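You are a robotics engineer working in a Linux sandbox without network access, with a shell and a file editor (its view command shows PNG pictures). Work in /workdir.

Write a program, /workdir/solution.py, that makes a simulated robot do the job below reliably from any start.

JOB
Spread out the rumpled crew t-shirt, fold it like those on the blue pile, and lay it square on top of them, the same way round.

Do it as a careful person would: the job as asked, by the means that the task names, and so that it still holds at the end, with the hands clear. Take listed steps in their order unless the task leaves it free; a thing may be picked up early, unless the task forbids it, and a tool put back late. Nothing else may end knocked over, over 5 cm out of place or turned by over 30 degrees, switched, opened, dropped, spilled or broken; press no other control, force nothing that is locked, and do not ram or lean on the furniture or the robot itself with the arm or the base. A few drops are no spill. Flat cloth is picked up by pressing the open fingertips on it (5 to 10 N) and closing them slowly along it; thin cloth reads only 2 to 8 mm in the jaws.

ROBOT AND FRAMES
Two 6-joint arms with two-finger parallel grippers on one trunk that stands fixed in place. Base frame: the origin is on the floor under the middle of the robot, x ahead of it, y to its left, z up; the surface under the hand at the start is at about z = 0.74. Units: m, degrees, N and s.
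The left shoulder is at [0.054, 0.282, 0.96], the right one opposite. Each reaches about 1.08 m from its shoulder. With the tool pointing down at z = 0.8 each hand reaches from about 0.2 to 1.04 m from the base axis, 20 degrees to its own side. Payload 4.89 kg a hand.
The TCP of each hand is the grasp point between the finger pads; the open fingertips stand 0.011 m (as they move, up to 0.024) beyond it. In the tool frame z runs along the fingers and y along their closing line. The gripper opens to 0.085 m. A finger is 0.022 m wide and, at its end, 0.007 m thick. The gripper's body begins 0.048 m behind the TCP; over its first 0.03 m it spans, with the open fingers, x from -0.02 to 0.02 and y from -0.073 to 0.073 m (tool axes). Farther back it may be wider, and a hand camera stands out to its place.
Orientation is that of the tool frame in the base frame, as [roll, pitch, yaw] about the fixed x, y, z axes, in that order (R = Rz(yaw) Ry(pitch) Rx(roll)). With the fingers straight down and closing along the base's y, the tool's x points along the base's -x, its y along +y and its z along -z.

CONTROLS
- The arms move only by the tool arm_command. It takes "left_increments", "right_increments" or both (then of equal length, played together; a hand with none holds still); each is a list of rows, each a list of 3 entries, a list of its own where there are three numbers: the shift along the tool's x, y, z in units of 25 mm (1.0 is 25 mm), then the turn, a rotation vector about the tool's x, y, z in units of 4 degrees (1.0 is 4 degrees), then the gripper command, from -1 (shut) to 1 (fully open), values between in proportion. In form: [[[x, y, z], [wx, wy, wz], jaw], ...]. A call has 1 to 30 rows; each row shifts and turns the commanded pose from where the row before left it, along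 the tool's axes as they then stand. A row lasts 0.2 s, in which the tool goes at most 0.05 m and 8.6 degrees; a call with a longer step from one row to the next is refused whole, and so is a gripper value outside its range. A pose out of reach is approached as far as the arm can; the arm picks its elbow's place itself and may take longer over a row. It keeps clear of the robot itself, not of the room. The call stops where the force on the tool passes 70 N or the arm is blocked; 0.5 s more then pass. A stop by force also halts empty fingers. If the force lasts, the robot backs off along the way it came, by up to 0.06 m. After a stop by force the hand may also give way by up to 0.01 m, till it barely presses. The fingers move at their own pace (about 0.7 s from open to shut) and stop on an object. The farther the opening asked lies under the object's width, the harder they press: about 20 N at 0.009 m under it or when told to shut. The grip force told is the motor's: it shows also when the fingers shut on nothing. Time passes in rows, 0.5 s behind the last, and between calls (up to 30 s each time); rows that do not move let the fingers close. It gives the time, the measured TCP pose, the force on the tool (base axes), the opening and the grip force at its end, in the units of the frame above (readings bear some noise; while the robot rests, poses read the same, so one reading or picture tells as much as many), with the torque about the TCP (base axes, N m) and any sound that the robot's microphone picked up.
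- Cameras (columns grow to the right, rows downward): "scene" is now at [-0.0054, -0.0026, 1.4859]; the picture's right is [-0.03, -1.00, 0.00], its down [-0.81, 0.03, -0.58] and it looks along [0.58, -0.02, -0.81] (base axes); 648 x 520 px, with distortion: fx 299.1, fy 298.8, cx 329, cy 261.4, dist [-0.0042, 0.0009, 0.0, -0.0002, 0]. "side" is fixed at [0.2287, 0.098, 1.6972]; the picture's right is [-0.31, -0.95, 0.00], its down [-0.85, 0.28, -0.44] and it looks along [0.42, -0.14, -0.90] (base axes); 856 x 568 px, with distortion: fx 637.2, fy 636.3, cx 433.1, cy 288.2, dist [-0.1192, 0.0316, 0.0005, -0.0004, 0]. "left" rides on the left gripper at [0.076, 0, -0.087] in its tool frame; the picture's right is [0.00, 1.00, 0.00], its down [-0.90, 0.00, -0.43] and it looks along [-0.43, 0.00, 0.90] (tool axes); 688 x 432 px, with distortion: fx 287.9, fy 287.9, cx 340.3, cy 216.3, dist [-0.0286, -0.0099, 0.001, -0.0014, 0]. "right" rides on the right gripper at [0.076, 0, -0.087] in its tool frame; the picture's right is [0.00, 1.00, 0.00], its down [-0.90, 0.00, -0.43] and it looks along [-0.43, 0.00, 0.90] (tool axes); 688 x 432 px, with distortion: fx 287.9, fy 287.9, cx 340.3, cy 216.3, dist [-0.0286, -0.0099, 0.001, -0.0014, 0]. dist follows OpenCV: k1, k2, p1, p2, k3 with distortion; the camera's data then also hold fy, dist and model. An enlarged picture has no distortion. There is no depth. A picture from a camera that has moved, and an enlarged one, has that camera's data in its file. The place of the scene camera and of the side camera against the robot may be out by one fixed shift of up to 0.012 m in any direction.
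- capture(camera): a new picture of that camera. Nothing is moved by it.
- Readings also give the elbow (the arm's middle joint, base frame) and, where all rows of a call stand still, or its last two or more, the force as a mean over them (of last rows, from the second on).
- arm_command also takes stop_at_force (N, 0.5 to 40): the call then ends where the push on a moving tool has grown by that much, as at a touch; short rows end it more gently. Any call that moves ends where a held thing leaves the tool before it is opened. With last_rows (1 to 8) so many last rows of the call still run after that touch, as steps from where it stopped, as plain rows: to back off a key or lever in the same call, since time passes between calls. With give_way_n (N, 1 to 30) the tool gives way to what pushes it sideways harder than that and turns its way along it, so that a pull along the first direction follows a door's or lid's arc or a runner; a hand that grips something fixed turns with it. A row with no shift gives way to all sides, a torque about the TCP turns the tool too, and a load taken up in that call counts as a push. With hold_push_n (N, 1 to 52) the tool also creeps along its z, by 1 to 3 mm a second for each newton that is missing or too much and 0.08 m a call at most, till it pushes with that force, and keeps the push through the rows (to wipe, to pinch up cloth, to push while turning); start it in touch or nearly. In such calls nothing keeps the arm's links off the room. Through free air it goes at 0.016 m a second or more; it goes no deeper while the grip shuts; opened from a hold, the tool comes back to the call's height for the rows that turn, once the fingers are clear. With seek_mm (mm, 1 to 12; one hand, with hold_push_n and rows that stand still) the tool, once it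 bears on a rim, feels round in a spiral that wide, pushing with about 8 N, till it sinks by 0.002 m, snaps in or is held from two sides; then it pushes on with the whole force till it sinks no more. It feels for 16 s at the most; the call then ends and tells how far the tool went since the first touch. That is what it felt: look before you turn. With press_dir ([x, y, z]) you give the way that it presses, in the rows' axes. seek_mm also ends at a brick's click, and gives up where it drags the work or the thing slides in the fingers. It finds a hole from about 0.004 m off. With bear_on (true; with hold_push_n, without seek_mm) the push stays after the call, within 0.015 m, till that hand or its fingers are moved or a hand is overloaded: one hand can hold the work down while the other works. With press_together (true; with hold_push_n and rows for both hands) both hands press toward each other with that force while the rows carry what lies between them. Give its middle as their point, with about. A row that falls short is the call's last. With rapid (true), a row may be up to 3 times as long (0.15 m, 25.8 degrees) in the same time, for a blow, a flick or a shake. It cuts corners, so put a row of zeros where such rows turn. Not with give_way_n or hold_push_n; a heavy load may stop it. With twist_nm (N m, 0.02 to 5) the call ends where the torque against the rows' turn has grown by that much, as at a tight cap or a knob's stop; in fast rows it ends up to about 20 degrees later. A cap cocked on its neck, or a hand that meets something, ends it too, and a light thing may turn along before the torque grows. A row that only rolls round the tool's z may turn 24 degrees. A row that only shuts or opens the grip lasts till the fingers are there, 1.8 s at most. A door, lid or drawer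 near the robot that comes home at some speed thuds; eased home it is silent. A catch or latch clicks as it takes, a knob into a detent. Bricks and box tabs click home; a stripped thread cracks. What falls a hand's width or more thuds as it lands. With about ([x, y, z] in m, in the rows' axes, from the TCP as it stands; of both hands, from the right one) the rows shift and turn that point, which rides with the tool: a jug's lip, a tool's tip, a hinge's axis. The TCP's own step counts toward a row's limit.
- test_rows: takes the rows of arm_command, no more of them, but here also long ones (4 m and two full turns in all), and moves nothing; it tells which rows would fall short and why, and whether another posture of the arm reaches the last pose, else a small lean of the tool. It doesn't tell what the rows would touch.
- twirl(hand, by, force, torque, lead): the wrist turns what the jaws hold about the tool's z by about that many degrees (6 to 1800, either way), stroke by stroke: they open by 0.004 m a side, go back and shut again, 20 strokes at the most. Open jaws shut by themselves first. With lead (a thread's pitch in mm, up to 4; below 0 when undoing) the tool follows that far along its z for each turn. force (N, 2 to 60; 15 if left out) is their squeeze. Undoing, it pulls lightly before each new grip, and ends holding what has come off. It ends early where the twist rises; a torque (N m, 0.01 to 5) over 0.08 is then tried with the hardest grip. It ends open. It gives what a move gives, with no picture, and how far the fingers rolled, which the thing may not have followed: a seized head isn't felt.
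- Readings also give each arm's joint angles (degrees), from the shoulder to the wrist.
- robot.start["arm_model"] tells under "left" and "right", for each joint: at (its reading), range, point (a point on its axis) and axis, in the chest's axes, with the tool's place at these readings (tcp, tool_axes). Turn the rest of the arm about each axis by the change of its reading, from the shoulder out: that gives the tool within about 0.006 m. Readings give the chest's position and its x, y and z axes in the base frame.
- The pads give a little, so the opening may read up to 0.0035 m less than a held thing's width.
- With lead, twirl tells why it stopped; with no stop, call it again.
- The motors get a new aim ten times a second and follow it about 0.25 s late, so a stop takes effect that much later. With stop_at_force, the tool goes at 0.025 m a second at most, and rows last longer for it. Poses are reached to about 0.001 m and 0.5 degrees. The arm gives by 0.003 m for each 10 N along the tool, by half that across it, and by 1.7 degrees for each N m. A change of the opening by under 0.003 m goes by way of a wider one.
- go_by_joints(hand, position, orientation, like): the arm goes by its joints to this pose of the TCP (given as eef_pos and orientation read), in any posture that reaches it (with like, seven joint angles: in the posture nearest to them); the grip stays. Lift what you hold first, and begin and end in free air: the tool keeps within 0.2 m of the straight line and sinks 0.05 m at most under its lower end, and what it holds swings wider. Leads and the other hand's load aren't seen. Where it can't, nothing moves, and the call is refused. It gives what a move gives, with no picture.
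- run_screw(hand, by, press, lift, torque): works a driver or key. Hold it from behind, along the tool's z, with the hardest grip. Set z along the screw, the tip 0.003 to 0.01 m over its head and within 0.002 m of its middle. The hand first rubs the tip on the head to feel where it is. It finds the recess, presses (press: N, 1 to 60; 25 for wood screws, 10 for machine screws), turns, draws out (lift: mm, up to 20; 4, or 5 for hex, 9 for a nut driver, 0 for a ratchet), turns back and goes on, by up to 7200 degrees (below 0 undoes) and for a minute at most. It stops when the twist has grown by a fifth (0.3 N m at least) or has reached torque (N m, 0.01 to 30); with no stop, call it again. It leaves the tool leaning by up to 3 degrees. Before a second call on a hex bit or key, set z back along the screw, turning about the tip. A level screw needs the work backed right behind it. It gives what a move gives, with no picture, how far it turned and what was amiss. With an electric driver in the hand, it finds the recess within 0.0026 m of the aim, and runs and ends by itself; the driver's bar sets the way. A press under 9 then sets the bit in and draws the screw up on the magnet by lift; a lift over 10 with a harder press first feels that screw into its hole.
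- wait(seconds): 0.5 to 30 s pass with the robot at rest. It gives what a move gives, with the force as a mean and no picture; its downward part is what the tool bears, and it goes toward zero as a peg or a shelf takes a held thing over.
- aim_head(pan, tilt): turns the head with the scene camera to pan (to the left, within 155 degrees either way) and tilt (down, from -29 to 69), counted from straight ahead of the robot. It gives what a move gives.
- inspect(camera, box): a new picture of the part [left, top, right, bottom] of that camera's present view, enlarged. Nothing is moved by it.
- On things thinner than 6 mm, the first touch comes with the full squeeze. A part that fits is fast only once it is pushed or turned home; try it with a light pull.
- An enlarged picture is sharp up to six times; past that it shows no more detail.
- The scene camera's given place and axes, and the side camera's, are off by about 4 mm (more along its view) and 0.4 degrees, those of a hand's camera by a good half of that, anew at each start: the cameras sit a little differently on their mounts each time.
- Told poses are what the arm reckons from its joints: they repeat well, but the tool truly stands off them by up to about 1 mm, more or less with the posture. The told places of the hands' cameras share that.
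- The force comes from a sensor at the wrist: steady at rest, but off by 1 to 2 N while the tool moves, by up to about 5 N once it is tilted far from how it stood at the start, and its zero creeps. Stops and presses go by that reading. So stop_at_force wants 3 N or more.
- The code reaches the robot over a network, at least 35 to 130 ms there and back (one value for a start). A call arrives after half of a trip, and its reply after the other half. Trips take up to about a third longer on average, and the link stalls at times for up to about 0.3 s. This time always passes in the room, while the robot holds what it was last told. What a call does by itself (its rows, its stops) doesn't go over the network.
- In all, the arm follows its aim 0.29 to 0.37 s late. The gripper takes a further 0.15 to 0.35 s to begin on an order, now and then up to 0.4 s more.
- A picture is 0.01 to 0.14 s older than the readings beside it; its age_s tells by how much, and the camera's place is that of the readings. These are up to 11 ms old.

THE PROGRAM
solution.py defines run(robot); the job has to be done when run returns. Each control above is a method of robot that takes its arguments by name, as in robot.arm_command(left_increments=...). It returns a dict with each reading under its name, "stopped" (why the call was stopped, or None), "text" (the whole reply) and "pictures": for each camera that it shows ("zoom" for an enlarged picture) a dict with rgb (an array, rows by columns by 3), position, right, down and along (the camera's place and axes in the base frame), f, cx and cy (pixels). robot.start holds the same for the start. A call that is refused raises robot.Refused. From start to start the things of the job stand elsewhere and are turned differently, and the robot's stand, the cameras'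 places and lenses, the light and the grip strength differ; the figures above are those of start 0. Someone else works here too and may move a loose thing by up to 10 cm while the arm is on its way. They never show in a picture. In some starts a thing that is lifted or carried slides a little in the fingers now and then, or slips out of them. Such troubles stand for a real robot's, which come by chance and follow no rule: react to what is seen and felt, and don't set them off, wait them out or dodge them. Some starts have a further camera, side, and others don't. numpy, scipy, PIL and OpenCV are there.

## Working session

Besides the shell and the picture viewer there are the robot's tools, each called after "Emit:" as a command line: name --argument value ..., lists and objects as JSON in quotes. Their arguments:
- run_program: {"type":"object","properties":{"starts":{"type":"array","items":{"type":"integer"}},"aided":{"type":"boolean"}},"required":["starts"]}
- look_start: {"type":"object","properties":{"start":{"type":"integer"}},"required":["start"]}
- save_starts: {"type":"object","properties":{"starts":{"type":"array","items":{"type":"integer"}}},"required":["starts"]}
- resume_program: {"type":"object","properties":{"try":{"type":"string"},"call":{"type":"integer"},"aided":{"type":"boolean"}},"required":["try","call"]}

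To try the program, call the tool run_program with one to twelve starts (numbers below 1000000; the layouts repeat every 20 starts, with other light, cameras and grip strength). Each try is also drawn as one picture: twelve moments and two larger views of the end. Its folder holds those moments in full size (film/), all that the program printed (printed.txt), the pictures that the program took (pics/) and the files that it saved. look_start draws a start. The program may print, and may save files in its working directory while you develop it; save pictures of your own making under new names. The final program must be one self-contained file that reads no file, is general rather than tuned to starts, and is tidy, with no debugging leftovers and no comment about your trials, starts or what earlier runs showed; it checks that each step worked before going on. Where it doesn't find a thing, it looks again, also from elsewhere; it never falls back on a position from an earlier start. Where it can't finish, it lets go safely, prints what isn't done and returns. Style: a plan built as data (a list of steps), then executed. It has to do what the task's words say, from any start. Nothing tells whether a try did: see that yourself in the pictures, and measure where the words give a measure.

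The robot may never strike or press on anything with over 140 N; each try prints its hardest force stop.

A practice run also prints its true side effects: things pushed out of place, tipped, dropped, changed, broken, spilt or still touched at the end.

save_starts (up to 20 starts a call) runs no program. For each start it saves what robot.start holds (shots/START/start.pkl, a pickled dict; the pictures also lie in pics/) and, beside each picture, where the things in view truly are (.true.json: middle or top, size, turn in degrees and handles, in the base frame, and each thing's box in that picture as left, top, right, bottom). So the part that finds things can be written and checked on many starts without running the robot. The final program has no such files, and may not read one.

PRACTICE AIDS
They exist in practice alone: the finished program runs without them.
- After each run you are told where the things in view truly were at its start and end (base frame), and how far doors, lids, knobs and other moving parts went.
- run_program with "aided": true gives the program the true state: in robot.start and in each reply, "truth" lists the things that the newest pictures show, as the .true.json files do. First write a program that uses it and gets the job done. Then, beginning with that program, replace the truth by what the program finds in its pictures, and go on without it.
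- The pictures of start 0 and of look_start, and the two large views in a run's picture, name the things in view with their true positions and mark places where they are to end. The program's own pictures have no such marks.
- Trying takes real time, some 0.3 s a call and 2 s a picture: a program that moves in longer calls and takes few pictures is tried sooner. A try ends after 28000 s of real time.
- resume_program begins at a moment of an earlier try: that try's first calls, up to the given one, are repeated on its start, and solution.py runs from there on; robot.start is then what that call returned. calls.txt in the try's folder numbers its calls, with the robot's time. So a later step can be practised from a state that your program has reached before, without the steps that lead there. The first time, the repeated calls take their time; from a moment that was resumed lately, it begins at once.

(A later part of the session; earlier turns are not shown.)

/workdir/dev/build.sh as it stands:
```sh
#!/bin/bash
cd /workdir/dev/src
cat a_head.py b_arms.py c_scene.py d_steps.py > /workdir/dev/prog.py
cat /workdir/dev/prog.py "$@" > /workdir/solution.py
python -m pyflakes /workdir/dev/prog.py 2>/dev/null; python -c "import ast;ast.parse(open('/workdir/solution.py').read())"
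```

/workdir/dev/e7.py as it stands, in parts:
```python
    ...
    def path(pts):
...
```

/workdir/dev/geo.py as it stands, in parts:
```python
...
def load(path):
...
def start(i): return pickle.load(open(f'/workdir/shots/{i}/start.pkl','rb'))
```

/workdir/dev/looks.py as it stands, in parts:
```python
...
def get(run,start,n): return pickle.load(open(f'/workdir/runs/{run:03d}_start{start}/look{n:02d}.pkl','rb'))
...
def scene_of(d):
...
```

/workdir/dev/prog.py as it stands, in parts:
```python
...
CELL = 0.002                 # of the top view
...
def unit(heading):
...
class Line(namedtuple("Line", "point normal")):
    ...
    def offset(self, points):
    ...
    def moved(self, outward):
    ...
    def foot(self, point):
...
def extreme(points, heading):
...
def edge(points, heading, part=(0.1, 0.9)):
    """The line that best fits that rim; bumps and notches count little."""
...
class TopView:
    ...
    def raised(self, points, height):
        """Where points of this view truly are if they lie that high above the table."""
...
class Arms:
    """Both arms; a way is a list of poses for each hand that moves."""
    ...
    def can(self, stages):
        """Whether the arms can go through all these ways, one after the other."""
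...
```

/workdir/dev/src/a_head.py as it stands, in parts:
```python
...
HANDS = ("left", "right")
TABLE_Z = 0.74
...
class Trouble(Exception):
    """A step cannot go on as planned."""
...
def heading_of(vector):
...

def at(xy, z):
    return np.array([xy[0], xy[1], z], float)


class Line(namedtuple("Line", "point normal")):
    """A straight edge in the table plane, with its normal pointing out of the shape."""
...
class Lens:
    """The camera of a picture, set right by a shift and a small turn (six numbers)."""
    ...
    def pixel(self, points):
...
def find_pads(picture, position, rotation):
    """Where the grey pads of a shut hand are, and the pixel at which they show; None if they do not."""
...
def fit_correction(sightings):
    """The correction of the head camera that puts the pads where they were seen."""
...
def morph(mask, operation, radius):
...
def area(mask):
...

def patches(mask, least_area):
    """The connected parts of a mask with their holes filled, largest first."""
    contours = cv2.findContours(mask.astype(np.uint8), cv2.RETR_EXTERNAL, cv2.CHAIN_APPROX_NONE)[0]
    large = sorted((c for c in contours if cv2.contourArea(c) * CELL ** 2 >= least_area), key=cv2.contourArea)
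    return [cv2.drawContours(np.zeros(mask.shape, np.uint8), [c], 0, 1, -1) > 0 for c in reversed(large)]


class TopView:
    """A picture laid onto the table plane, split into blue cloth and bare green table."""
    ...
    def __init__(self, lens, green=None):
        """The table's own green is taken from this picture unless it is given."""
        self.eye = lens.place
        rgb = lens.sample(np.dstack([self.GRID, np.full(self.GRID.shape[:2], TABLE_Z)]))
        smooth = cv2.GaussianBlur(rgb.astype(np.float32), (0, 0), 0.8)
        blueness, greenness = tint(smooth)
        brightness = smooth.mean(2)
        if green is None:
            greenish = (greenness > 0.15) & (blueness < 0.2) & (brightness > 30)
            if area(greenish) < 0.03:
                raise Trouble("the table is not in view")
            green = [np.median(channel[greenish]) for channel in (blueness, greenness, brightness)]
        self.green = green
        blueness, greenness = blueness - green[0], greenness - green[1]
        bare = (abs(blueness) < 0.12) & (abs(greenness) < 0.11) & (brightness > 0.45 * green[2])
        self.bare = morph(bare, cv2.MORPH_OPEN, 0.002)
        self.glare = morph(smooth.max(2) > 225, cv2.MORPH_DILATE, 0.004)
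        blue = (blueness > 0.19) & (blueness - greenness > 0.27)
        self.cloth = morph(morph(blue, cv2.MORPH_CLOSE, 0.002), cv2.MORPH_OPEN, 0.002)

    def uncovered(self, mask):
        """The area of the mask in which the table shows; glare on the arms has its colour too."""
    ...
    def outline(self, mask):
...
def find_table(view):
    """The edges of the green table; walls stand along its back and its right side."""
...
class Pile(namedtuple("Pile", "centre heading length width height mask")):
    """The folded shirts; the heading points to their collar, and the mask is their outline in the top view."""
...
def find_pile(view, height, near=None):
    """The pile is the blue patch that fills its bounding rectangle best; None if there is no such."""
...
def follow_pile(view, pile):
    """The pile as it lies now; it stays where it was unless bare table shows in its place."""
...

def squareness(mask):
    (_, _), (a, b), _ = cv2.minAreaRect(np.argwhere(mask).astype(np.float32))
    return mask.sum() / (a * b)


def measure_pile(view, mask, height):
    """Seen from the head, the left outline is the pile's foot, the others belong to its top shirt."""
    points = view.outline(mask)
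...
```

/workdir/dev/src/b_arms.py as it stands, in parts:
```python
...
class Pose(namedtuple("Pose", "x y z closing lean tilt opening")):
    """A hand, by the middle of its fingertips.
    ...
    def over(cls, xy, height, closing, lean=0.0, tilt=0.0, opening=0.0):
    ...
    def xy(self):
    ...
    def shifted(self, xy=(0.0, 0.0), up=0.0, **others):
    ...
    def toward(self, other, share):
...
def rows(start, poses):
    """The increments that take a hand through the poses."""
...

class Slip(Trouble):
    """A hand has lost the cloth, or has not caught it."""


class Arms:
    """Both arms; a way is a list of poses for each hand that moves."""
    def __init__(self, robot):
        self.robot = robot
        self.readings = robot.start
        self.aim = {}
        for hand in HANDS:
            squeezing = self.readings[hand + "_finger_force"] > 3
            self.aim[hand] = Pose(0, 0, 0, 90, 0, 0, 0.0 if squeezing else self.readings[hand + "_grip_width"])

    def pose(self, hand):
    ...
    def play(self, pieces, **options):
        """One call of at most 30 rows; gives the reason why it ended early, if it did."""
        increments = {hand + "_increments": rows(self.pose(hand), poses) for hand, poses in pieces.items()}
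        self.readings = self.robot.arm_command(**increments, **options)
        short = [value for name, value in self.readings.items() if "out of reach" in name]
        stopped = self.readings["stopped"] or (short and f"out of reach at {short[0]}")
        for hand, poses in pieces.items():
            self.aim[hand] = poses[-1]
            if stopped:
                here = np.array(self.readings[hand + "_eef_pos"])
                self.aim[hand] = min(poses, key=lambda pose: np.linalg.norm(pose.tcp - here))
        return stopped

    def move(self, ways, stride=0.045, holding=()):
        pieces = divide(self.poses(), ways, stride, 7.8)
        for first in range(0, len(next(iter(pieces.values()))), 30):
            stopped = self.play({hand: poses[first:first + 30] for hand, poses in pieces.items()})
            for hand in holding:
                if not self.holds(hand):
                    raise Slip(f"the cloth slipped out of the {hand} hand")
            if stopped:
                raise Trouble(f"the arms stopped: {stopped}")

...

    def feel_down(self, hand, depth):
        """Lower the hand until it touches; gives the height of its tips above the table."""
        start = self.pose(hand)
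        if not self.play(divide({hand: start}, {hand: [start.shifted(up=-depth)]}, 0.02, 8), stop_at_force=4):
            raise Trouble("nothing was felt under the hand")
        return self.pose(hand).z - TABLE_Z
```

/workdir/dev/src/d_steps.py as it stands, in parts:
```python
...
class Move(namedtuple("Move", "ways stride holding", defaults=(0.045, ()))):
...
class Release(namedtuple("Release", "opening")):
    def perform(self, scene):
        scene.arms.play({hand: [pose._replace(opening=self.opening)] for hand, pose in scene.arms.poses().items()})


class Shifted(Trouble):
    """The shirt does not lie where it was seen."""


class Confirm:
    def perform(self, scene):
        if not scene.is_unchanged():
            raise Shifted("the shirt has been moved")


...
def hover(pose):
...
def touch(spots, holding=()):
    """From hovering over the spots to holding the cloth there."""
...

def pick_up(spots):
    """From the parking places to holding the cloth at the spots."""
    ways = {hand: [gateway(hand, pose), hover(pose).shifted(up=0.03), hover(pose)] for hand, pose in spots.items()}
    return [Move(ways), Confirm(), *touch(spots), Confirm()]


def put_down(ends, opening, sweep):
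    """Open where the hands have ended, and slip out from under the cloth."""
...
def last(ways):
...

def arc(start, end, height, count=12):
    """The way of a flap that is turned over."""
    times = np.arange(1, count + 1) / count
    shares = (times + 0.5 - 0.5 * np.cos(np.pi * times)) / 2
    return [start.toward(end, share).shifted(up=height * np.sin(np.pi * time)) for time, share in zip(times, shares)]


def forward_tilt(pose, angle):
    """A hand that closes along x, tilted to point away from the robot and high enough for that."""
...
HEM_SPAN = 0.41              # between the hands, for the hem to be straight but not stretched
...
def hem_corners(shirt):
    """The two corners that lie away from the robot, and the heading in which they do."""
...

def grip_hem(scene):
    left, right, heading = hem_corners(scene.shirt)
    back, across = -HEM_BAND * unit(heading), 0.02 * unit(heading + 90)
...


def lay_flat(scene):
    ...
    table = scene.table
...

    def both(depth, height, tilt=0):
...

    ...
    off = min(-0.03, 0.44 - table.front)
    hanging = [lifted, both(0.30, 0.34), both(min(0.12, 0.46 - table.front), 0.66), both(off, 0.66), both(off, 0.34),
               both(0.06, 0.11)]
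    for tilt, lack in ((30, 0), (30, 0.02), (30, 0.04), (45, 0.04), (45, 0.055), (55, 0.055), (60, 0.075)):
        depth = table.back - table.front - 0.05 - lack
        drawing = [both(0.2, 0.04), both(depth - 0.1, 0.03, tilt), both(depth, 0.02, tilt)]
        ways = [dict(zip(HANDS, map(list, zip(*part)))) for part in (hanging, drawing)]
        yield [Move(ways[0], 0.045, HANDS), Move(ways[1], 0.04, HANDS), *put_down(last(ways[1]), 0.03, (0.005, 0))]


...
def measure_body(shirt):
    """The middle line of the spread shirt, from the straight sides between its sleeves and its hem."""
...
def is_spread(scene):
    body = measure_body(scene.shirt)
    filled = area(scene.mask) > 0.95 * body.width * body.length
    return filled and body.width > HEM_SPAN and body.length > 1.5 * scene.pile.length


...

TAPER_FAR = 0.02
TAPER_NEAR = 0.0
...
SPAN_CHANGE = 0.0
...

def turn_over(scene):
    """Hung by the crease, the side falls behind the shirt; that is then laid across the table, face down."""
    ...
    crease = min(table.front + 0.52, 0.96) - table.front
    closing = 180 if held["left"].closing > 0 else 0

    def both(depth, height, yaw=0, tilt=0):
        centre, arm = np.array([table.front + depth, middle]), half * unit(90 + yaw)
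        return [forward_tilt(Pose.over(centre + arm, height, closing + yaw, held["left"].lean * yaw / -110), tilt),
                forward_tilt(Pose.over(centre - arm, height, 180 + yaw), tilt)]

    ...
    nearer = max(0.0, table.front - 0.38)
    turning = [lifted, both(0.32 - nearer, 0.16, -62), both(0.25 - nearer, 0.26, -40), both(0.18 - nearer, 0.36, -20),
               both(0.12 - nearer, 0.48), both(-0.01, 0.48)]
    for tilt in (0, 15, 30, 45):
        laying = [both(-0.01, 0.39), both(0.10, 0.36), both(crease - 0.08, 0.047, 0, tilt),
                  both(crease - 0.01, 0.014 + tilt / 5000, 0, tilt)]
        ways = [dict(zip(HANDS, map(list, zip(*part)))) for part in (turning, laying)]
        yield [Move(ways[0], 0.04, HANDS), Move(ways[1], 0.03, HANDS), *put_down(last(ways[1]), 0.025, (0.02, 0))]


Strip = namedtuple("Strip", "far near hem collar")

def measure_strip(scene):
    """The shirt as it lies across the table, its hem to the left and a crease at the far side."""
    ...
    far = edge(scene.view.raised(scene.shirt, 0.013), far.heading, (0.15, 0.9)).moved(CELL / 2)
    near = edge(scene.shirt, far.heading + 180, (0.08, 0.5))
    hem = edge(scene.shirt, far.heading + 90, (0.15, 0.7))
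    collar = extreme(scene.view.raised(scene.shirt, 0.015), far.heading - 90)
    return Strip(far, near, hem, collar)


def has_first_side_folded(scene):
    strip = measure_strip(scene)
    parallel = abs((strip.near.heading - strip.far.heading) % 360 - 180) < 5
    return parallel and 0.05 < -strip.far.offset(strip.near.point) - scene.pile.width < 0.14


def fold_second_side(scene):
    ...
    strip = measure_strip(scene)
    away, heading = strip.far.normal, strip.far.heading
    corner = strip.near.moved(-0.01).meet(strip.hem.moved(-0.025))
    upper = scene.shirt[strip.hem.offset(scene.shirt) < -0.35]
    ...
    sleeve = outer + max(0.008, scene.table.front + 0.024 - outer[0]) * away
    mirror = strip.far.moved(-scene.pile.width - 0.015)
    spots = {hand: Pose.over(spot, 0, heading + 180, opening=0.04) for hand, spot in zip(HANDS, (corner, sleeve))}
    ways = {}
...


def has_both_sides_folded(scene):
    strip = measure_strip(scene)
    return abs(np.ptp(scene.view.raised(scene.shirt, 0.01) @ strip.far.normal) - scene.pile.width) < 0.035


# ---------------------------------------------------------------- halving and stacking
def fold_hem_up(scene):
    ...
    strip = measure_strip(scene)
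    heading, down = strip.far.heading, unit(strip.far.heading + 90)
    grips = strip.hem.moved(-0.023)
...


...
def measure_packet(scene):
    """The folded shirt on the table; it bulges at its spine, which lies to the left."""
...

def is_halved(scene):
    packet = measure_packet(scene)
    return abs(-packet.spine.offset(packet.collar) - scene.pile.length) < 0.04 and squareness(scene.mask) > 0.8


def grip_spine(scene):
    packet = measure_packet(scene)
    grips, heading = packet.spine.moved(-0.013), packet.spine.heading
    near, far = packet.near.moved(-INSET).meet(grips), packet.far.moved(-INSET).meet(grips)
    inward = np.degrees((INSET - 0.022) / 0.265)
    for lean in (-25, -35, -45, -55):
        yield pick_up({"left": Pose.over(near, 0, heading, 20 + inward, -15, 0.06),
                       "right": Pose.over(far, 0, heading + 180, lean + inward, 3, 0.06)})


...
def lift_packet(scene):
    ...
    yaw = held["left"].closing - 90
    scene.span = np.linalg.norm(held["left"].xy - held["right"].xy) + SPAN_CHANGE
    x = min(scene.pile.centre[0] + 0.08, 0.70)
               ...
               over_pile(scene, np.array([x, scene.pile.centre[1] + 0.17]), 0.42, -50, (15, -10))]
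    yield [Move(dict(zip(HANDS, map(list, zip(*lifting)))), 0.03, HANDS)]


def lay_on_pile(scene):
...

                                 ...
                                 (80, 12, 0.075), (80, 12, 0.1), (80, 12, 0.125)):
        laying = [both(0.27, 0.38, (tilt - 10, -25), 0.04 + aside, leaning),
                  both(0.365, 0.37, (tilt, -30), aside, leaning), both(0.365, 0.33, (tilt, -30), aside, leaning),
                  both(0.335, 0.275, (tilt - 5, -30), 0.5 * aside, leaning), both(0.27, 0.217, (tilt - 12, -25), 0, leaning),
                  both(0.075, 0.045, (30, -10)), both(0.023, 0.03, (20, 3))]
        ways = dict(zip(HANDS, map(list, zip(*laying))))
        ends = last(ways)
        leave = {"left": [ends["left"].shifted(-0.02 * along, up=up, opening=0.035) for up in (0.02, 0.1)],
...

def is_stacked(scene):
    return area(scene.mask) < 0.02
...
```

```bash
cd /workdir/dev; cp -r src src_017; python - <<'E'
import re
p='src/a_head.py'; s=open(p).read()
s=s.replace('''def at(xy, z):
    return np.array([xy[0], xy[1], z], float)


''','')
open(p,'w').write(s)

p='src/b_arms.py'; s=open(p).read()
s=s.replace('''class Slip(Trouble):
    """A hand has lost the cloth, or has not caught it."""


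''','')
s=s.replace('raise Slip(','raise Trouble(')
s=s.replace('''        self.aim = {}
        for hand in HANDS:
            squeezing = self.readings[hand + "_finger_force"] > 3
            self.aim[hand] = Pose(0, 0, 0, 90, 0, 0, 0.0 if squeezing else self.readings[hand + "_grip_width"])
''','''        self.aim = {hand: Pose(0, 0, 0, 90, 0, 0, self.readings[hand + "_grip_width"]) for hand in HANDS}
        self.trail = []          # the poses that both hands have passed since they took up the cloth
''')
s=s.replace('''        increments = {hand + "_increments": rows(self.pose(hand), poses) for hand, poses in pieces.items()}
        self.readings = self.robot.arm_command(**increments, **options)
        short = [value for name, value in self.readings.items() if "out of reach" in name]
        stopped = self.readings["stopped"] or (short and f"out of reach at {short[0]}")
        for hand, poses in pieces.items():
            self.aim[hand] = poses[-1]
            if stopped:
                here = np.array(self.readings[hand + "_eef_pos"])
                self.aim[hand] = min(poses, key=lambda pose: np.linalg.norm(pose.tcp - here))
        return stopped
''','''        start, carrying = self.poses(), any(map(self.holds, HANDS))
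        increments = {hand + "_increments": rows(start[hand], poses) for hand, poses in pieces.items()}
        self.readings = self.robot.arm_command(**increments, **options)
        short = [value for name, value in self.readings.items() if "out of reach" in name]
        stopped = self.readings["stopped"] or (short and f"out of reach at {short[0]}")
        passed = [{**start, **dict(zip(pieces, poses))} for poses in zip(*pieces.values())]
        if stopped:
            gaps = [sum(np.linalg.norm(poses[hand].tcp - self.readings[hand + "_eef_pos"]) for hand in pieces)
                    for poses in passed]
            passed = passed[:np.argmin(gaps) + 1]
        self.aim = passed[-1]
        self.trail = self.trail + [start] + passed if carrying else []
        return stopped
''')
s=s.replace('''    def feel_down(self, hand, depth):''','''    def open(self, opening):
        self.play({hand: [pose._replace(opening=opening)] for hand, pose in self.poses().items()})

    def set_down(self):
        """Carry what the hands still hold back to where it was taken up, and let it go there."""
        back = {hand: [poses[hand].shifted(up=0.01, opening=self.aim[hand].opening) for poses in self.trail[::-1]]
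                for hand in HANDS}
        try:
            if self.trail and any(map(self.holds, HANDS)):
                self.move(back, 0.05)
        except Trouble as trouble:
            print("while setting the shirt down,", trouble)
        self.open(0.035)

    def feel_down(self, hand, depth):''')
open(p,'w').write(s)
E
cat > src/c_scene.py <<'E'


# ---------------------------------------------------------------- keeping track of the table

PARKED = {"left": Pose(0.62, 0.42, 1.08, 90, 0, 0, 0.0), "right": Pose(0.60, -0.36, 1.08, 90, 0, 0, 0.0)}
UNDER_SHELF = 0.98           # the highest that the fingertips go over the back of the table
HEAD_AIMS = ((-5, 52), (-15, 45), (10, 45), (-5, 62), (-5, 38))


def gateway(hand, pose):
    """The pose through which a hand comes from its parking place to this one, and goes back."""
    return PARKED[hand].toward(pose, 0.25)._replace(z=UNDER_SHELF, opening=pose.opening)


class Scene:
    """What the head camera has last shown of the table, the pile and the shirt."""

    def __init__(self, robot, arms):
        self.robot, self.arms = robot, arms
        self.correction = np.zeros(6)
        self.head = self.view = self.table = self.pile = None
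        self.mask = self.shirt = None        # the loose shirt in the top view, and its outline
        self.span = None                     # how much cloth there is between the hands

    def aim(self, pan, tilt):
        self.robot.aim_head(pan=pan, tilt=tilt)
        self.head = Lens(self.robot.capture(camera="scene")["pictures"]["scene"])

    def zoom(self, pixels):
        height, width = self.head.picture["rgb"].shape[:2]
        box = np.clip(np.round(np.r_[pixels.min(0), pixels.max(0)]), 0, [width, height] * 2)
        return self.robot.inspect(camera="scene", box=box.astype(int).tolist())["pictures"]["zoom"]

    def table_picture(self):
        table = self.table
        return self.zoom(self.head.pixel([[x, y, TABLE_Z] for x in (table.front - 0.03, table.back + 0.03)
                                          for y in (table.right - 0.02, table.left + 0.13)]))

    def glance(self):
        return TopView(Lens(self.table_picture(), self.correction), self.view.green)

    def survey(self):
        """Find the table and the pile, calibrate the head camera, and feel how high the pile is."""
        self.arms.move({hand: [PARKED[hand]] for hand in HANDS})
        for pan, tilt in HEAD_AIMS:
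            self.aim(pan, tilt)
            try:
                self.table = find_table(TopView(self.head))
                self.pile = find_pile(TopView(Lens(self.table_picture())), 0.04)
            except Trouble:
                continue
            if self.pile:
                break
        else:
            raise Trouble("the table with the pile was not found")
        self.calibrate()
        above = Pose.over(self.pile.centre + [0.0, 0.06], 0.11, 90)
        self.arms.move({"left": [gateway("left", PARKED["left"]), PARKED["left"]], "right": [above]})
        height = self.arms.feel_down("right", 0.11)
        self.park()
        self.view = TopView(Lens(self.table_picture(), self.correction))
        self.table = find_table(self.view)
        self.pile = find_pile(self.view, height) or self.pile

    def calibrate(self):
        """Show the finger pads to the head camera at the near and the far side of the table."""
        sightings = []
        for x in (0.47, 0.80):
            poses = {}
            for hand, y in zip(HANDS, (0.25, -0.25)):
                sight = np.array([x, y, TABLE_Z + 0.14]) - self.head.place
                steepness = heading_of([np.hypot(*sight[:2]), -sight[2]])
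                poses[hand] = [Pose.over((x, y), 0.12, heading_of(sight) + 90, -max(0, steepness - 35))]
            self.arms.move(poses)
            for pose in self.arms.poses().values():
                picture = self.zoom(self.head.pixel(pose[:3]) + [[-40, -32], [40, 32]])
                found = find_pads(picture, pose.tcp, pose.rotation)
                if found:
                    sightings.append((picture, *found))
        self.correction = fit_correction(sightings)

    def park(self):
        """Take the hands out of the view."""
        ways = {}
        for hand, pose in self.arms.poses().items():
            if np.linalg.norm(pose.tcp - PARKED[hand].tcp) > 0.01:
                clear = pose.toward(PARKED[hand], 0.04)._replace(z=max(pose.z, TABLE_Z + 0.12), opening=pose.opening)
                ways[hand] = [clear, gateway(hand, clear), PARKED[hand]]
        if ways:
            self.arms.move(ways)

    def find_shirt(self):
        """Find the pile and the loose shirt anew, with the head turned elsewhere if need be."""
        self.park()
        for aim in (None, *HEAD_AIMS[::-1]):
            if aim:
                self.aim(*aim)
            self.view = self.glance()
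            self.pile = follow_pile(self.view, self.pile)
            found = loose_cloth(self.view, self.pile.mask, 0.05)
            if found:
                self.mask, self.shirt = found[0], self.view.outline(found[0])
                return
        raise Trouble("the shirt is not to be seen on the table")

    def is_unchanged(self, margin):
        """Whether the shirt still covers its place, but for a margin and the cloth near the fingers."""
        untouched = morph(self.mask, cv2.MORPH_ERODE, margin)
        for pose in self.arms.poses().values():
            untouched &= np.linalg.norm(TopView.GRID - pose.xy, axis=-1) > 0.09
        return self.glance().uncovered(untouched) < 0.0012
E
python - <<'E'
p='/workdir/dev/src/a_head.py'; s=open(p).read()
s=s.replace('''def squareness(mask):
    (_, _), (a, b), _ = cv2.minAreaRect(np.argwhere(mask).astype(np.float32))
    return mask.sum() / (a * b)


''','')
s=s.replace('''def patches(mask, least_area):''','''def squareness(mask):
    """The share of its bounding rectangle that a mask fills."""
    _, (a, b), _ = cv2.minAreaRect(np.argwhere(mask).astype(np.float32))
    return mask.sum() / (a * b)


def patches(mask, least_area):''')
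s+='''

def loose_cloth(view, pile_mask, least_area):
    """The blue patches beside the pile, largest first."""
    beside = view.cloth & ~morph(pile_mask, cv2.MORPH_DILATE, 0.004)
    return patches(morph(beside, cv2.MORPH_OPEN, 0.004), least_area)
'''
open(p,'w').write(s)
E
python - <<'E'
import sys; sys.path.insert(0,'/workdir/dev')
from looks import *
# initial states: corner distance and area ; final measure
import os
for run,ss in ((17,(0,1,4,5,6,9,11,14,16,17,3)),(16,(2,7,8,10,12,13,19))):
  for s in ss:
    sc=scene_of(get(run,s,1)); l,r,h=hem_corners(sc.shirt)
    f=sorted(glob.glob(f'/workdir/runs/{run:03d}_start{s}/look*.pkl'))[-1]; d=pickle.load(open(f,'rb'))
    v=TopView(Lens(d['pic'],d['k'])); P=Pile(*d['pile']); st=find_pile(v,P.height+0.03,P.centre)
    print(run,s,f'hem {np.linalg.norm(l-r):.3f} h {h:.0f} A {area(sc.mask):.3f} pileH {P.height:.3f} L {P.length:.3f} W {P.width:.3f}', st and f'| d {st.centre-P.centre} dh {st.heading-P.heading:.1f} dL {st.length-P.length:.3f} dW {st.width-P.width:.3f} sq {squareness(st.mask):.2f}')
E
```

```text
17 0 hem 0.403 h 3 A 0.153 pileH 0.038 L 0.367 W 0.281 | d [ 0.004 -0.006] dh -1.4 dL 0.032 dW 0.013 sq 0.91
17 1 hem 0.405 h -9 A 0.154 pileH 0.037 L 0.368 W 0.282 | d [0.007 0.001] dh 4.0 dL 0.040 dW 0.010 sq 0.87
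17 4 hem 0.402 h 2 A 0.153 pileH 0.039 L 0.367 W 0.280 | d [ 0.001 -0.007] dh -1.1 dL 0.033 dW 0.015 sq 0.89
17 5 hem 0.403 h 4 A 0.154 pileH 0.039 L 0.366 W 0.281 | d [-0.003 -0.007] dh -1.7 dL 0.027 dW 0.014 sq 0.90
17 6 hem 0.407 h -5 A 0.154 pileH 0.037 L 0.367 W 0.282 | d [ 0.003 -0.003] dh -0.0 dL 0.034 dW 0.011 sq 0.88
17 9 hem 0.404 h 1 A 0.154 pileH 0.039 L 0.367 W 0.281 None
17 11 hem 0.404 h -2 A 0.153 pileH 0.038 L 0.365 W 0.280 | d [-0.001 -0.011] dh -4.4 dL 0.023 dW 0.022 sq 0.88
17 14 hem 0.403 h 17 A 0.154 pileH 0.037 L 0.367 W 0.281 | d [-0.    -0.009] dh -3.0 dL 0.023 dW 0.021 sq 0.87
17 16 hem 0.402 h -5 A 0.153 pileH 0.037 L 0.366 W 0.281 | d [ 0.004 -0.006] dh -3.9 dL 0.033 dW 0.012 sq 0.88
17 17 hem 0.402 h 2 A 0.154 pileH 0.039 L 0.368 W 0.281 | d [-0.011 -0.003] dh -0.3 dL 0.021 dW 0.009 sq 0.92
17 3 hem 0.404 h 2 A 0.156 pileH 0.039 L 0.373 W 0.280 | d [ 0.014 -0.001] dh 2.1 dL 0.063 dW 0.001 sq 0.85
16 2 hem 0.407 h -3 A 0.156 pileH 0.039 L 0.374 W 0.282 | d [ 0.005 -0.006] dh -0.6 dL 0.044 dW 0.012 sq 0.92
16 7 hem 0.406 h -8 A 0.155 pileH 0.039 L 0.369 W 0.281 None
16 8 hem 0.402 h 1 A 0.156 pileH 0.038 L 0.369 W 0.281 | d [ 0.006 -0.006] dh 1.4 dL 0.046 dW 0.014 sq 0.91
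16 10 hem 0.404 h 9 A 0.154 pileH 0.039 L 0.368 W 0.281 | d [ 0.006 -0.007] dh 1.5 dL 0.044 dW 0.014 sq 0.90
16 12 hem 0.402 h 1 A 0.155 pileH 0.039 L 0.367 W 0.280 | d [ 0.012 -0.009] dh 1.6 dL 0.051 dW 0.016 sq 0.89
16 13 hem 0.400 h 2 A 0.154 pileH 0.038 L 0.367 W 0.282 | d [ 0.005 -0.008] dh -0.9 dL 0.040 dW 0.016 sq 0.89
16 19 hem 0.408 h 2 A 0.153 pileH 0.037 L 0.368 W 0.281 | d [ 0.009 -0.009] dh 2.2 dL 0.050 dW 0.018 sq 0.89
```

```bash
cd /workdir/dev; python - <<'E'
p='src/d_steps.py'; s=open(p).read()
def rep(a,b,cnt=1):
    global s
    assert s.count(a)>=1,a
    s=s.replace(a,b)
rep('''        scene.arms.play({hand: [pose._replace(opening=self.opening)] for hand, pose in scene.arms.poses().items()})


class Shifted(Trouble):
    """The shirt does not lie where it was seen."""


class Confirm:
    def perform(self, scene):
        if not scene.is_unchanged():
            raise Shifted("the shirt has been moved")
''','''        scene.arms.open(self.opening)


class Confirm(namedtuple("Confirm", "margin")):
    def perform(self, scene):
        if not scene.is_unchanged(self.margin):
            raise Trouble("the shirt does not lie where it was seen")
''')
rep('''def pick_up(spots):
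    """From the parking places to holding the cloth at the spots."""
    ways = {hand: [gateway(hand, pose), hover(pose).shifted(up=0.03), hover(pose)] for hand, pose in spots.items()}
    return [Move(ways), Confirm(), *touch(spots), Confirm()]
''','''def pick_up(spots, others=()):
    """From the parking places to holding the cloth at the spots; the pinch itself draws the cloth in a little."""
    ways = {hand: [gateway(hand, pose), hover(pose).shifted(up=0.03), hover(pose)] for hand, pose in spots.items()}
    return [Move({**dict(others), **ways}), Confirm(0.002), *touch(spots), Confirm(0.022)]
''')
rep('''def arc(start''','''def by_hand(pairs):
    """Ways from pairs of poses for the left and the right hand."""
    return dict(zip(HANDS, map(list, zip(*pairs))))


def arc(start''')
rep('''def grip_hem(scene):''','''def shows_hem(scene):
    scene.find_shirt()
    left, right, _ = hem_corners(scene.shirt)
    return 0.6 < np.linalg.norm(left - right) / HEM_SPAN < 1.2 and area(scene.mask) > 1.2 * scene.pile.length * scene.pile.width


def grip_hem(scene):''')
rep('''        drawing = [both(0.2, 0.04), both(depth - 0.1, 0.03, tilt), both(depth, 0.02, tilt)]
        ways = [dict(zip(HANDS, map(list, zip(*part)))) for part in (hanging, drawing)]
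        yield [Move(ways[0], 0.045, HANDS), Move(ways[1], 0.04, HANDS), *put_down(last(ways[1]), 0.03, (0.005, 0))]
''','''        drawing = by_hand([both(0.2, 0.04), both(depth - 0.1, 0.03, tilt), both(depth, 0.02, tilt)])
        yield [Move(hanging, 0.045, HANDS), Move(drawing, 0.04, HANDS), *put_down(last(drawing), 0.03, (0.005, 0))]
''')
rep('''    hanging = [lifted, both(0.30, 0.34), both(min(0.12, 0.46 - table.front), 0.66), both(off, 0.66), both(off, 0.34),
               both(0.06, 0.11)]
''','''    hanging = by_hand([lifted, both(0.30, 0.34), both(min(0.12, 0.46 - table.front), 0.66), both(off, 0.66),
                       both(off, 0.34), both(0.06, 0.11)])
''')
rep('''    body = measure_body(scene.shirt)
    filled = area(scene.mask) > 0.95 * body.width * body.length
''','''    scene.find_shirt()
    body = measure_body(scene.shirt)
    filled = area(scene.mask) > 0.96 * body.width * body.length
''')
a=s.index('TAPER_FAR = 0.02'); b=s.index('def turn_over')
s=s[:a]+'''NARROWING = 0.002
TAPER_FAR = 0.015
TAPER_NEAR = 0.015
INSET = 0.02
HALF_EXTRA = 0.014
PULL_ANGLE = 0.0


def grip_first_crease(scene):
    """The shoulder and the hem, half the pile's width to the left of the shirt's middle.

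    Where the hem is too far off, the hand at the shoulder first pulls the shirt nearer.
    """
    crease = measure_body(scene.shirt).middle.moved(scene.pile.width / 2 - NARROWING)
    heading = crease.heading - 90
    near, far = (line.foot(extreme(scene.shirt[abs(line.offset(scene.shirt)) < 0.006], way))
                 for line, way in ((crease, heading + 180), (crease.moved(-TAPER_FAR), heading)))
    near = near + max(0.015, scene.table.front + 0.014 - near[0]) * unit(heading)
    far = far - 0.036 * unit(heading)
    scene.span = np.linalg.norm(far - near) + 0.014
    shoulder = Pose.over(near, 0, heading + 90, opening=0.04)
    for pull in (0.0, 0.03, 0.05, 0.07, 0.09, 0.12):
        drawn = -pull * unit(heading - PULL_ANGLE) / np.cos(np.radians(PULL_ANGLE))
        hem = Pose.over(far - pull * unit(heading), 0, heading + 90, 28, opening=0.04)
        waiting = PARKED["left"].toward(hem, 0.6)._replace(y=PARKED["left"].y, z=TABLE_Z + 0.16, opening=hem.opening)
        aside = [shoulder.shifted(up=0.02, opening=0.0), shoulder.shifted(drawn, up=0.02, opening=0.0),
                 shoulder.shifted(drawn + (0.01, 0), up=0.05, opening=0.0),
                 shoulder.shifted((0.06 - pull, -0.15), up=0.08, closing=105, opening=0.0)]
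        yield [*pick_up({"right": shoulder}, {"left": [gateway("left", hem), waiting]}),
               Move({"right": aside}, 0.03, ("right",)), Peek(),
               Move({"left": [hover(hem)]}, 0.045, ("right",)), *touch({"left": hem}, ("right",))]


class Peek:
    def perform(self, scene):
        scene.glance()


'''+s[b:]
rep('''    closing = 180 if held["left"].closing > 0 else 0
''','')
rep('''        return [forward_tilt(Pose.over(centre + arm, height, closing + yaw, held["left"].lean * yaw / -110), tilt),''',
    '''        return [forward_tilt(Pose.over(centre + arm, height, 180 + yaw, held["left"].lean * yaw / -110), tilt),''')
rep('''    turning = [lifted, both(0.32 - nearer, 0.16, -62), both(0.25 - nearer, 0.26, -40), both(0.18 - nearer, 0.36, -20),
               both(0.12 - nearer, 0.48), both(-0.01, 0.48)]
''','''    turning = by_hand([lifted, both(0.32 - nearer, 0.16, -62), both(0.25 - nearer, 0.26, -40),
                       both(0.18 - nearer, 0.36, -20), both(0.12 - nearer, 0.48), both(-0.01, 0.48)])
''')
rep('''        laying = [both(-0.01, 0.39), both(0.10, 0.36), both(crease - 0.08, 0.047, 0, tilt),
                  both(crease - 0.01, 0.014 + tilt / 5000, 0, tilt)]
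        ways = [dict(zip(HANDS, map(list, zip(*part)))) for part in (turning, laying)]
        yield [Move(ways[0], 0.04, HANDS), Move(ways[1], 0.03, HANDS), *put_down(last(ways[1]), 0.025, (0.02, 0))]
''','''        laying = by_hand([both(-0.01, 0.39), both(0.10, 0.36), both(crease - 0.08, 0.05, 0, tilt),
                          both(crease - 0.01, 0.02, 0, tilt)])
        yield [Move(turning, 0.04, HANDS), Move(laying, 0.03, HANDS), *put_down(last(laying), 0.025, (0.02, 0))]
''')
rep('Strip = namedtuple("Strip", "far near hem collar")','Strip = namedtuple("Strip", "far near hem collar heading")')
rep('''    near = edge(scene.shirt, far.heading + 180, (0.08, 0.5))
    hem = edge(scene.shirt, far.heading + 90, (0.15, 0.7))
    collar = extreme(scene.view.raised(scene.shirt, 0.015), far.heading - 90)
    return Strip(far, near, hem, collar)
''','''    heading = far.heading - np.degrees(TAPER_FAR / scene.span)
    near = edge(scene.shirt, heading + 180, (0.08, 0.5))
    hem = edge(scene.shirt, heading + 90, (0.15, 0.7))
    collar = extreme(scene.view.raised(scene.shirt, 0.015), heading - 90)
    return Strip(far, near, hem, collar, heading)
''')
rep('''    strip = measure_strip(scene)
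    parallel = abs((strip.near.heading - strip.far.heading) % 360 - 180) < 5
''','''    scene.find_shirt()
    strip = measure_strip(scene)
    parallel = abs((strip.near.heading - strip.heading) % 360 - 180) < 6
''')
rep('''    away, heading = strip.far.normal, strip.far.heading
''','''    away, heading = unit(strip.heading), strip.heading
''')
rep('mirror = strip.far.moved(-scene.pile.width - 0.015)','mirror = strip.far.moved(-scene.pile.width - 0.005 + 2 * NARROWING)')
rep('''def has_both_sides_folded(scene):
    strip = measure_strip(scene)
    return abs(np.ptp(scene.view.raised(scene.shirt, 0.01) @ strip.far.normal) - scene.pile.width) < 0.035
''','''def has_both_sides_folded(scene):
    scene.find_shirt()
    width = np.ptp(scene.view.raised(scene.shirt, 0.01) @ unit(measure_strip(scene).heading))
    return abs(width - scene.pile.width) < 0.035 and squareness(scene.mask) > 0.85
''')
rep('heading, down = strip.far.heading, unit(strip.far.heading + 90)','heading, down = strip.heading, unit(strip.heading + 90)')
rep('''def is_halved(scene):
    packet = measure_packet(scene)
    return abs(-packet.spine.offset(packet.collar) - scene.pile.length) < 0.04 and squareness(scene.mask) > 0.8
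''','''def is_halved(scene):
    """The packet gains some length when it is hung up and laid down again."""
    scene.find_shirt()
    packet = measure_packet(scene)
    lack = scene.pile.length + packet.spine.offset(packet.collar)
    return 0 < lack < 0.06 and squareness(scene.mask) > 0.8
''')
rep('''    inward = np.degrees((INSET - 0.022) / 0.265)
''','')
rep('20 + inward','20'); rep('lean + inward','lean')
rep(' + SPAN_CHANGE','')
rep('''    yield [Move(dict(zip(HANDS, map(list, zip(*lifting)))), 0.03, HANDS)]''','''    yield [Move(by_hand(lifting), 0.03, HANDS)]''')
rep('''        laying = [both(0.27, 0.38, (tilt - 10, -25), 0.04 + aside, leaning),
                  both(0.365, 0.37, (tilt, -30), aside, leaning), both(0.365, 0.33, (tilt, -30), aside, leaning),
                  both(0.335, 0.275, (tilt - 5, -30), 0.5 * aside, leaning), both(0.27, 0.217, (tilt - 12, -25), 0, leaning),
                  both(0.075, 0.045, (30, -10)), both(0.023, 0.03, (20, 3))]
        ways = dict(zip(HANDS, map(list, zip(*laying))))
''','''        ways = by_hand([both(0.27, 0.38, (tilt - 10, -25), 0.04 + aside, leaning),
                        both(0.37, 0.365, (tilt, -30), aside, leaning),
                        both(0.37, 0.325, (tilt, -30), aside, leaning),
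                        both(0.342, 0.27, (tilt - 5, -30), 0.5 * aside, leaning),
                        both(0.28, 0.215, (tilt - 12, -25), 0, leaning),
                        both(0.085, 0.045, (30, -10)),
                        both(0.033, 0.03, (20, 3))])
''')
a=s.index('def is_stacked'); 
s=s[:a]+'''def overhang(view, pile):
    """How far the cloth that has come onto the pile reaches beyond its edges; None if none has."""
    cloth = np.any(patches(morph(view.cloth, cv2.MORPH_OPEN, 0.004), 0.01), axis=0)
    fresh = view.GRID[cloth & ~morph(pile.mask, cv2.MORPH_DILATE, 0.006)]
    if len(fresh) * CELL ** 2 < 0.001:
        return None
    points = view.raised(fresh, pile.height + 0.015) - pile.centre
    return max(abs(points @ unit(pile.heading)).max() - pile.length / 2,
               abs(points @ unit(pile.heading + 90)).max() - pile.width / 2)


def is_stacked(scene):
    scene.park()
    beyond = overhang(scene.glance(), scene.pile)
    return beyond is not None and beyond < 0.03


# ---------------------------------------------------------------- the plan

Step = namedtuple("Step", "name is_ready stages is_done")

PLAN = [
    Step("spread the shirt out", shows_hem, (grip_hem, lay_flat), is_spread),
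    Step("fold the first side", is_spread, (grip_first_crease, turn_over), has_first_side_folded),
    Step("fold the second side", has_first_side_folded, (fold_second_side,), has_both_sides_folded),
    Step("fold the hem up", has_both_sides_folded, (fold_hem_up,), is_halved),
    Step("lay the shirt square on the pile", is_halved, (grip_spine, lift_packet, lay_on_pile), is_stacked),
]
SPARE_TRIES = 6


def carry_out(stage, scene):
    """A stage offers lists of actions, the gentlest first; the first that the arms can reach is done."""
    for actions in stage(scene):
        if scene.arms.can([action.ways for action in actions if isinstance(action, Move)]):
            for action in actions:
                action.perform(scene)
            return
    raise Trouble("the shirt is out of the arms' reach")


def attempt(step, scene):
    """Do a step, and see whether it worked; after any trouble the shirt is put back and let go."""
    try:
        for stage in step.stages:
            carry_out(stage, scene)
    except (Trouble, scene.robot.Refused) as trouble:
        print(f"{step.name}: {trouble}")
        scene.arms.set_down()
    return step.is_done(scene)


def run(robot):
    scene = Scene(robot, Arms(robot))
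    to_do, failures = PLAN, 0
    try:
        scene.survey()
        if not to_do[0].is_ready(scene):
            raise Trouble("the shirt's hem is not to be seen")
        while to_do:
            if attempt(to_do[0], scene):
                to_do = to_do[1:]
                continue
            failures += 1
            if failures > SPARE_TRIES:
                raise Trouble("too many tries have failed")
            if not to_do[0].is_ready(scene):
                if not PLAN[0].is_ready(scene):
                    raise Trouble("the shirt does not lie as it should, and its hem is not to be seen")
                to_do = PLAN
        print("The shirt is folded and lies on the pile.")
    except (Trouble, robot.Refused) as trouble:
        print(f"Stopped: {trouble}. Not done: {'; '.join(step.name for step in to_do)}.")
'''
open(p,'w').write(s)
E
cat > src/z_debug.py <<'E'


# ================================================================ debug tail
import pickle, time, traceback
np.set_printoptions(precision=3, suppress=True, linewidth=200)
_t0 = time.time()
def LOG(*a):
    with open("log.txt", "a") as f:
        print(*a, file=f)

class Spy:
    def __init__(s, robot):
        s.r = robot; s.start = robot.start; s.Refused = robot.Refused; s.n = 0; s.last = robot.start; s.truth = None
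    def __getattr__(s, name):
        f = getattr(s.r, name)
        def call(**kw):
            s.n += 1
            try:
                st = f(**kw)
            except s.Refused as e:
                LOG(s.n, name, "REFUSED", e); raise
            if st.get("truth"): s.truth = st["truth"]
            if name == "test_rows":
                if "every row is in reach" not in st["text"]: LOG(s.n, "   test:", st["text"][:330].replace("\n", " "))
            elif name in ("arm_command", "wait"):
                s.last = st
                n = len(kw.get("left_increments") or kw.get("right_increments") or [])
                extra = [f"{k}={v}" for k, v in st.items() if "out of reach" in k or "sound" in k or "heard" in k]
                LOG(s.n, f"[{st['clock']:.1f}|{time.time()-_t0:.0f}] n={n}", *[f"{h[0].upper()} {np.array(st[h+'_eef_pos'])} F={np.round(st[h+'_contact_force'],1)} w={st[h+'_grip_width']*1000:.1f}" for h in HANDS], st["stopped"] or "", *extra)
            return st
        return call

_looks = [0]
def glance(self):
    pic = self.table_picture(); view = TopView(Lens(pic, self.correction), self.view.green); _looks[0] += 1
    pickle.dump(dict(pic=pic, k=self.correction, truth=self.robot.truth, table=self.table and tuple(self.table), pile=self.pile and tuple(self.pile), n=self.robot.n,
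                     span=self.span, poses={h: tuple(p) for h, p in self.arms.poses().items()}), open(f"look{_looks[0]:02d}.pkl", "wb"))
    LOG(self.robot.n, "glance", _looks[0])
    return view
Scene.glance = glance
_carry = carry_out
def carry_out(stage, scene):
    LOG("==", stage.__name__, "from call", scene.robot.n)
    return _carry(stage, scene)
_run = run
def VARIANT(robot): pass
def run(robot):
    try:
        VARIANT(robot)
        _run(Spy(robot))
    except Exception as e:
        LOG(traceback.format_exc()); print("EXC", repr(e)[:200])
E
./build.sh; sed -i 's/sc.glance=lambda:TopView(Lens(d\[.pic.\],d\[.k.\])); sc.look(); return sc/sc.span=d.get("span") or 0.6; sc.glance=lambda:TopView(Lens(d["pic"],d["k"])); sc.find_shirt(); return sc/' looks.py; grep -n "find_shirt" looks.py; python - <<'E'
import sys; sys.path.insert(0,'/workdir/dev')
from looks import *
for run,ss in ((17,(0,1,4,5,6,9,11,14,16,17,3)),(16,(2,7,8,10,12,13,19,3))):
  for s in ss:
    f=sorted(glob.glob(f'/workdir/runs/{run:03d}_start{s}/look*.pkl'))[-1]; d=pickle.load(open(f,'rb'))
    v=TopView(Lens(d['pic'],d['k'])); P=Pile(*d['pile']); d1=get(run,s,1)
    o=3 if (run,s)==(17,4) else 0
    print(run,s,round(overhang(v,P),3),[bool(c(scene_of(get(run,s,n)))) for c,n in ((shows_hem,1),(is_spread,4),(has_first_side_folded,7),(has_both_sides_folded,10+o),(is_halved,13+o))],
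      'false?',[(c.__name__,n) for c,m in ((shows_hem,1),(is_spread,4),(has_first_side_folded,7),(has_both_sides_folded,10+o),(is_halved,13+o)) for n in (1,4,7,10+o,13+o) if n!=m and c(scene_of(get(run,s,n)))])
E
python reach.py 0,0 0.05,-0.05 0.1,0 0.15,0 0.2,0 2>&1 | cut -c1-150
```

```text
21:    sc.span=d.get("span") or 0.6; sc.glance=lambda:TopView(Lens(d["pic"],d["k"])); sc.find_shirt(); return sc
17 0 0.015 [True, True, True, True, True] false? [('shows_hem', 4)]
17 1 0.035 [True, True, True, True, True] false? [('shows_hem', 4), ('has_first_side_folded', 1)]
17 4 0.021 [True, True, True, True, True] false? [('shows_hem', 4)]
17 5 0.02 [True, True, True, True, True] false? [('shows_hem', 4)]
17 6 0.03 [True, True, True, True, True] false? [('shows_hem', 4)]
17 9 0.031 [True, True, True, True, True] false? [('shows_hem', 4)]
17 11 0.027 [True, True, True, True, True] false? [('shows_hem', 4)]
17 14 0.029 [True, True, True, True, True] false? [('shows_hem', 4)]
17 16 0.019 [True, True, True, True, True] false? [('shows_hem', 4), ('has_first_side_folded', 1)]
17 17 0.026 [True, True, True, True, True] false? [('shows_hem', 4)]
17 3 0.036 [True, True, False, True, True] false? [('shows_hem', 4), ('has_both_sides_folded', 13)]
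16 2 0.02 [True, True, True, True, False] false? [('shows_hem', 4)]
16 7 0.033 [True, True, True, True, True] false? [('shows_hem', 4), ('has_first_side_folded', 1)]
16 8 0.026 [True, True, True, True, True] false? [('shows_hem', 4)]
16 10 0.026 [True, True, True, True, False] false? [('shows_hem', 4)]
16 12 0.027 [True, True, True, True, True] false? [('shows_hem', 4)]
16 13 0.027 [True, True, True, True, False] false? [('shows_hem', 4)]
16 19 0.023 [True, True, True, True, True] false? [('shows_hem', 4)]
16 3 0.053 [True, False, False, False, False] false? [('shows_hem', 4)]
stand 0.0 0.0
   grip_hem option 0 l [ 0.71  0.28  0.75 17.    0.    0.  ] r [  0.82  -0.07   0.75 197.     0.     0.  ]
   lay_flat option 0 l [ 0.95  0.29  0.82  0.    0.   30.  ] r [  0.95  -0.12   0.82 180.     0.   -30.  ]
   grip_first_crease option 0 l [ 0.95  0.2   0.75 89.74 28.    0.  ] r [  0.42   0.07   0.82 105.     0.     0.  ]
   turn_over option 0 l [  0.83   0.39   0.82 180.     0.     0.  ] r [  0.83  -0.21   0.82 180.     0.     0.  ]
   fold_second_side option 0 l [  0.72   0.4    0.82 177.39   0.     0.  ] r [  0.78  -0.1    0.82 177.39   0.     0.  ]
   fold_hem_up option 0 l [  0.79  -0.16   0.82 178.15 -25.     0.  ] r [  0.54  -0.15   0.82  -1.85 -35.     0.  ]
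   grip_spine option 0 l [  0.56   0.07   0.75  90.55  20.   -15.  ] r [  0.79   0.07   0.75 270.55 -25.     3.  ]
   lift_packet option 0 l [ 0.54 -0.16  1.16 40.   20.   15.  ] r [  0.69  -0.34   1.16 220.   -25.   -10.  ]
   lay_on_pile option 0 l [ 0.36 -0.3   0.91 -0.32 20.   20.  ] r [  0.37  -0.53   0.91 179.68 -25.    10.  ]
stand 0.05 -0.05
   grip_hem option 0 l [ 0.76  0.23  0.75 17.    0.    0.  ] r [  0.87  -0.12   0.75 197.     0.     0.  ]
   lay_flat option 0 l [ 1.    0.24  0.82  0.    0.   30.  ] r [  1.    -0.17   0.82 180.     0.   -30.  ]
   grip_first_crease option 0 l [ 1.    0.15  0.75 89.71 28.    0.  ] r [  0.47   0.02   0.82 105.     0.     0.  ]
   turn_over option 0 l [  0.88   0.34   0.82 180.     0.     0.  ] r [  0.88  -0.26   0.82 180.     0.     0.  ]
   fold_second_side option 0 l [  0.77   0.35   0.82 177.39   0.     0.  ] r [  0.83  -0.15   0.82 177.39   0.     0.  ]
   fold_hem_up option 1 l [  0.84  -0.21   0.82 178.11 -35.     0.  ] r [  0.59  -0.2    0.82  -1.89 -35.     0.  ]
   grip_spine option 0 l [  0.61   0.02   0.75  90.42  20.   -15.  ] r [  0.84   0.02   0.75 270.42 -25.     3.  ]
   lift_packet option 0 l [ 0.59 -0.21  1.16 40.   20.   15.  ] r [  0.74  -0.39   1.16 220.   -25.   -10.  ]
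   lay_on_pile option 0 l [ 0.41 -0.35  0.91 -0.32 20.   20.  ] r [  0.42  -0.58   0.91 179.68 -25.    10.  ]
stand 0.1 0.0
   grip_hem option 1 l [ 0.81  0.28  0.75 32.   15.    0.  ] r [  0.92  -0.07   0.75 182.    15.     0.  ]
   lay_flat option 0 l [ 1.05  0.29  0.82  0.    0.   30.  ] r [  1.05  -0.12   0.82 180.     0.   -30.  ]
   grip_first_crease option 0 l [ 1.05  0.2   0.75 89.74 28.    0.  ] r [  0.52   0.07   0.82 105.     0.     0.  ]
   turn_over option 0 l [  0.93   0.39   0.82 180.     0.     0.  ] r [  0.93  -0.21   0.82 180.     0.     0.  ]
   fold_second_side option 0 l [  0.82   0.4    0.82 177.38   0.     0.  ] r [  0.88  -0.1    0.82 177.38   0.     0.  ]
   fold_hem_up option 2 l [  0.88  -0.16   0.82 178.12 -35.   -15.  ] r [  0.64  -0.15   0.82  -1.88 -35.     0.  ]
   grip_spine option 0 l [  0.66   0.07   0.75  90.46  20.   -15.  ] r [  0.88   0.07   0.75 270.46 -25.     3.  ]
   lift_packet option 0 l [ 0.63 -0.16  1.16 40.   20.   15.  ] r [  0.77  -0.34   1.16 220.   -25.   -10.  ]
   lay_on_pile option 0 l [ 0.46 -0.3   0.91 -0.32 20.   20.  ] r [  0.47  -0.53   0.91 179.68 -25.    10.  ]
stand 0.15 0.0
   grip_hem option 2 l [ 0.86  0.28  0.75 42.   30.    0.  ] r [  0.97  -0.07   0.75 172.    30.     0.  ]
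   lay_flat option 3 l [ 1.06  0.29  0.84  0.    0.   45.  ] r [  1.06  -0.12   0.84 180.     0.   -45.  ]
   grip_first_crease option 0 l [ 1.07  0.2   0.75 89.74 28.    0.  ] r [  0.54   0.07   0.82 105.     0.     0.  ]
   turn_over option 1 l [  0.97   0.39   0.82 180.     0.   -15.  ] r [  0.97  -0.21   0.82 180.     0.   -15.  ]
   fold_second_side option 0 l [  0.85   0.4    0.82 177.36   0.     0.  ] r [  0.91  -0.1    0.82 177.36   0.     0.  ]
   fold_hem_up option 3 l [  0.92  -0.16   0.82 178.13 -45.   -25.  ] r [  0.68  -0.15   0.82  -1.87 -35.     0.  ]
   grip_spine option 0 l [  0.7    0.07   0.75  90.42  20.   -15.  ] r [  0.92   0.07   0.75 270.42 -25.     3.  ]
   lift_packet option 0 l [ 0.63 -0.16  1.16 40.   20.   15.  ] r [  0.77  -0.34   1.16 220.   -25.   -10.  ]
   lay_on_pile option 2 l [ 0.51 -0.3   0.91 -0.32 20.   20.  ] r [  0.52  -0.53   0.91 179.68 -25.    10.  ]
stand 0.2 0.0
   grip_hem option 4 l [ 0.91  0.28  0.75 87.   30.    0.  ] r [  1.02  -0.07   0.75 127.    30.     0.  ]
   lay_flat option 5 l [ 1.09  0.29  0.84  0.    0.   55.  ] r [  1.09  -0.12   0.84 180.     0.   -55.  ]
   grip_first_crease option 0 l [ 1.07  0.2   0.75 89.74 28.    0.  ] r [  0.57   0.07   0.82 105.     0.     0.  ]
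   turn_over option 1 l [  0.97   0.36   0.82 180.     0.   -15.  ] r [  0.97  -0.21   0.82 180.     0.   -15.  ]
   fold_second_side option 0 l [  0.85   0.4    0.82 177.36   0.     0.  ] r [  0.86  -0.1    0.82 177.36   0.     0.  ]
   fold_hem_up option 3 l [  0.92  -0.16   0.82 178.13 -45.   -25.  ] r [  0.68  -0.15   0.82  -1.87 -35.     0.  ]
   grip_spine option 0 l [  0.7    0.07   0.75  90.42  20.   -15.  ] r [  0.92   0.07   0.75 270.42 -25.     3.  ]
   lift_packet option 0 l [ 0.63 -0.16  1.16 40.   20.   15.  ] r [  0.77  -0.34   1.16 220.   -25.   -10.  ]
   lay_on_pile option 4 l [ 0.56 -0.3   0.91 -0.32 20.   20.  ] r [  0.57  -0.53   0.91 179.68 -25.    10.  ]
```

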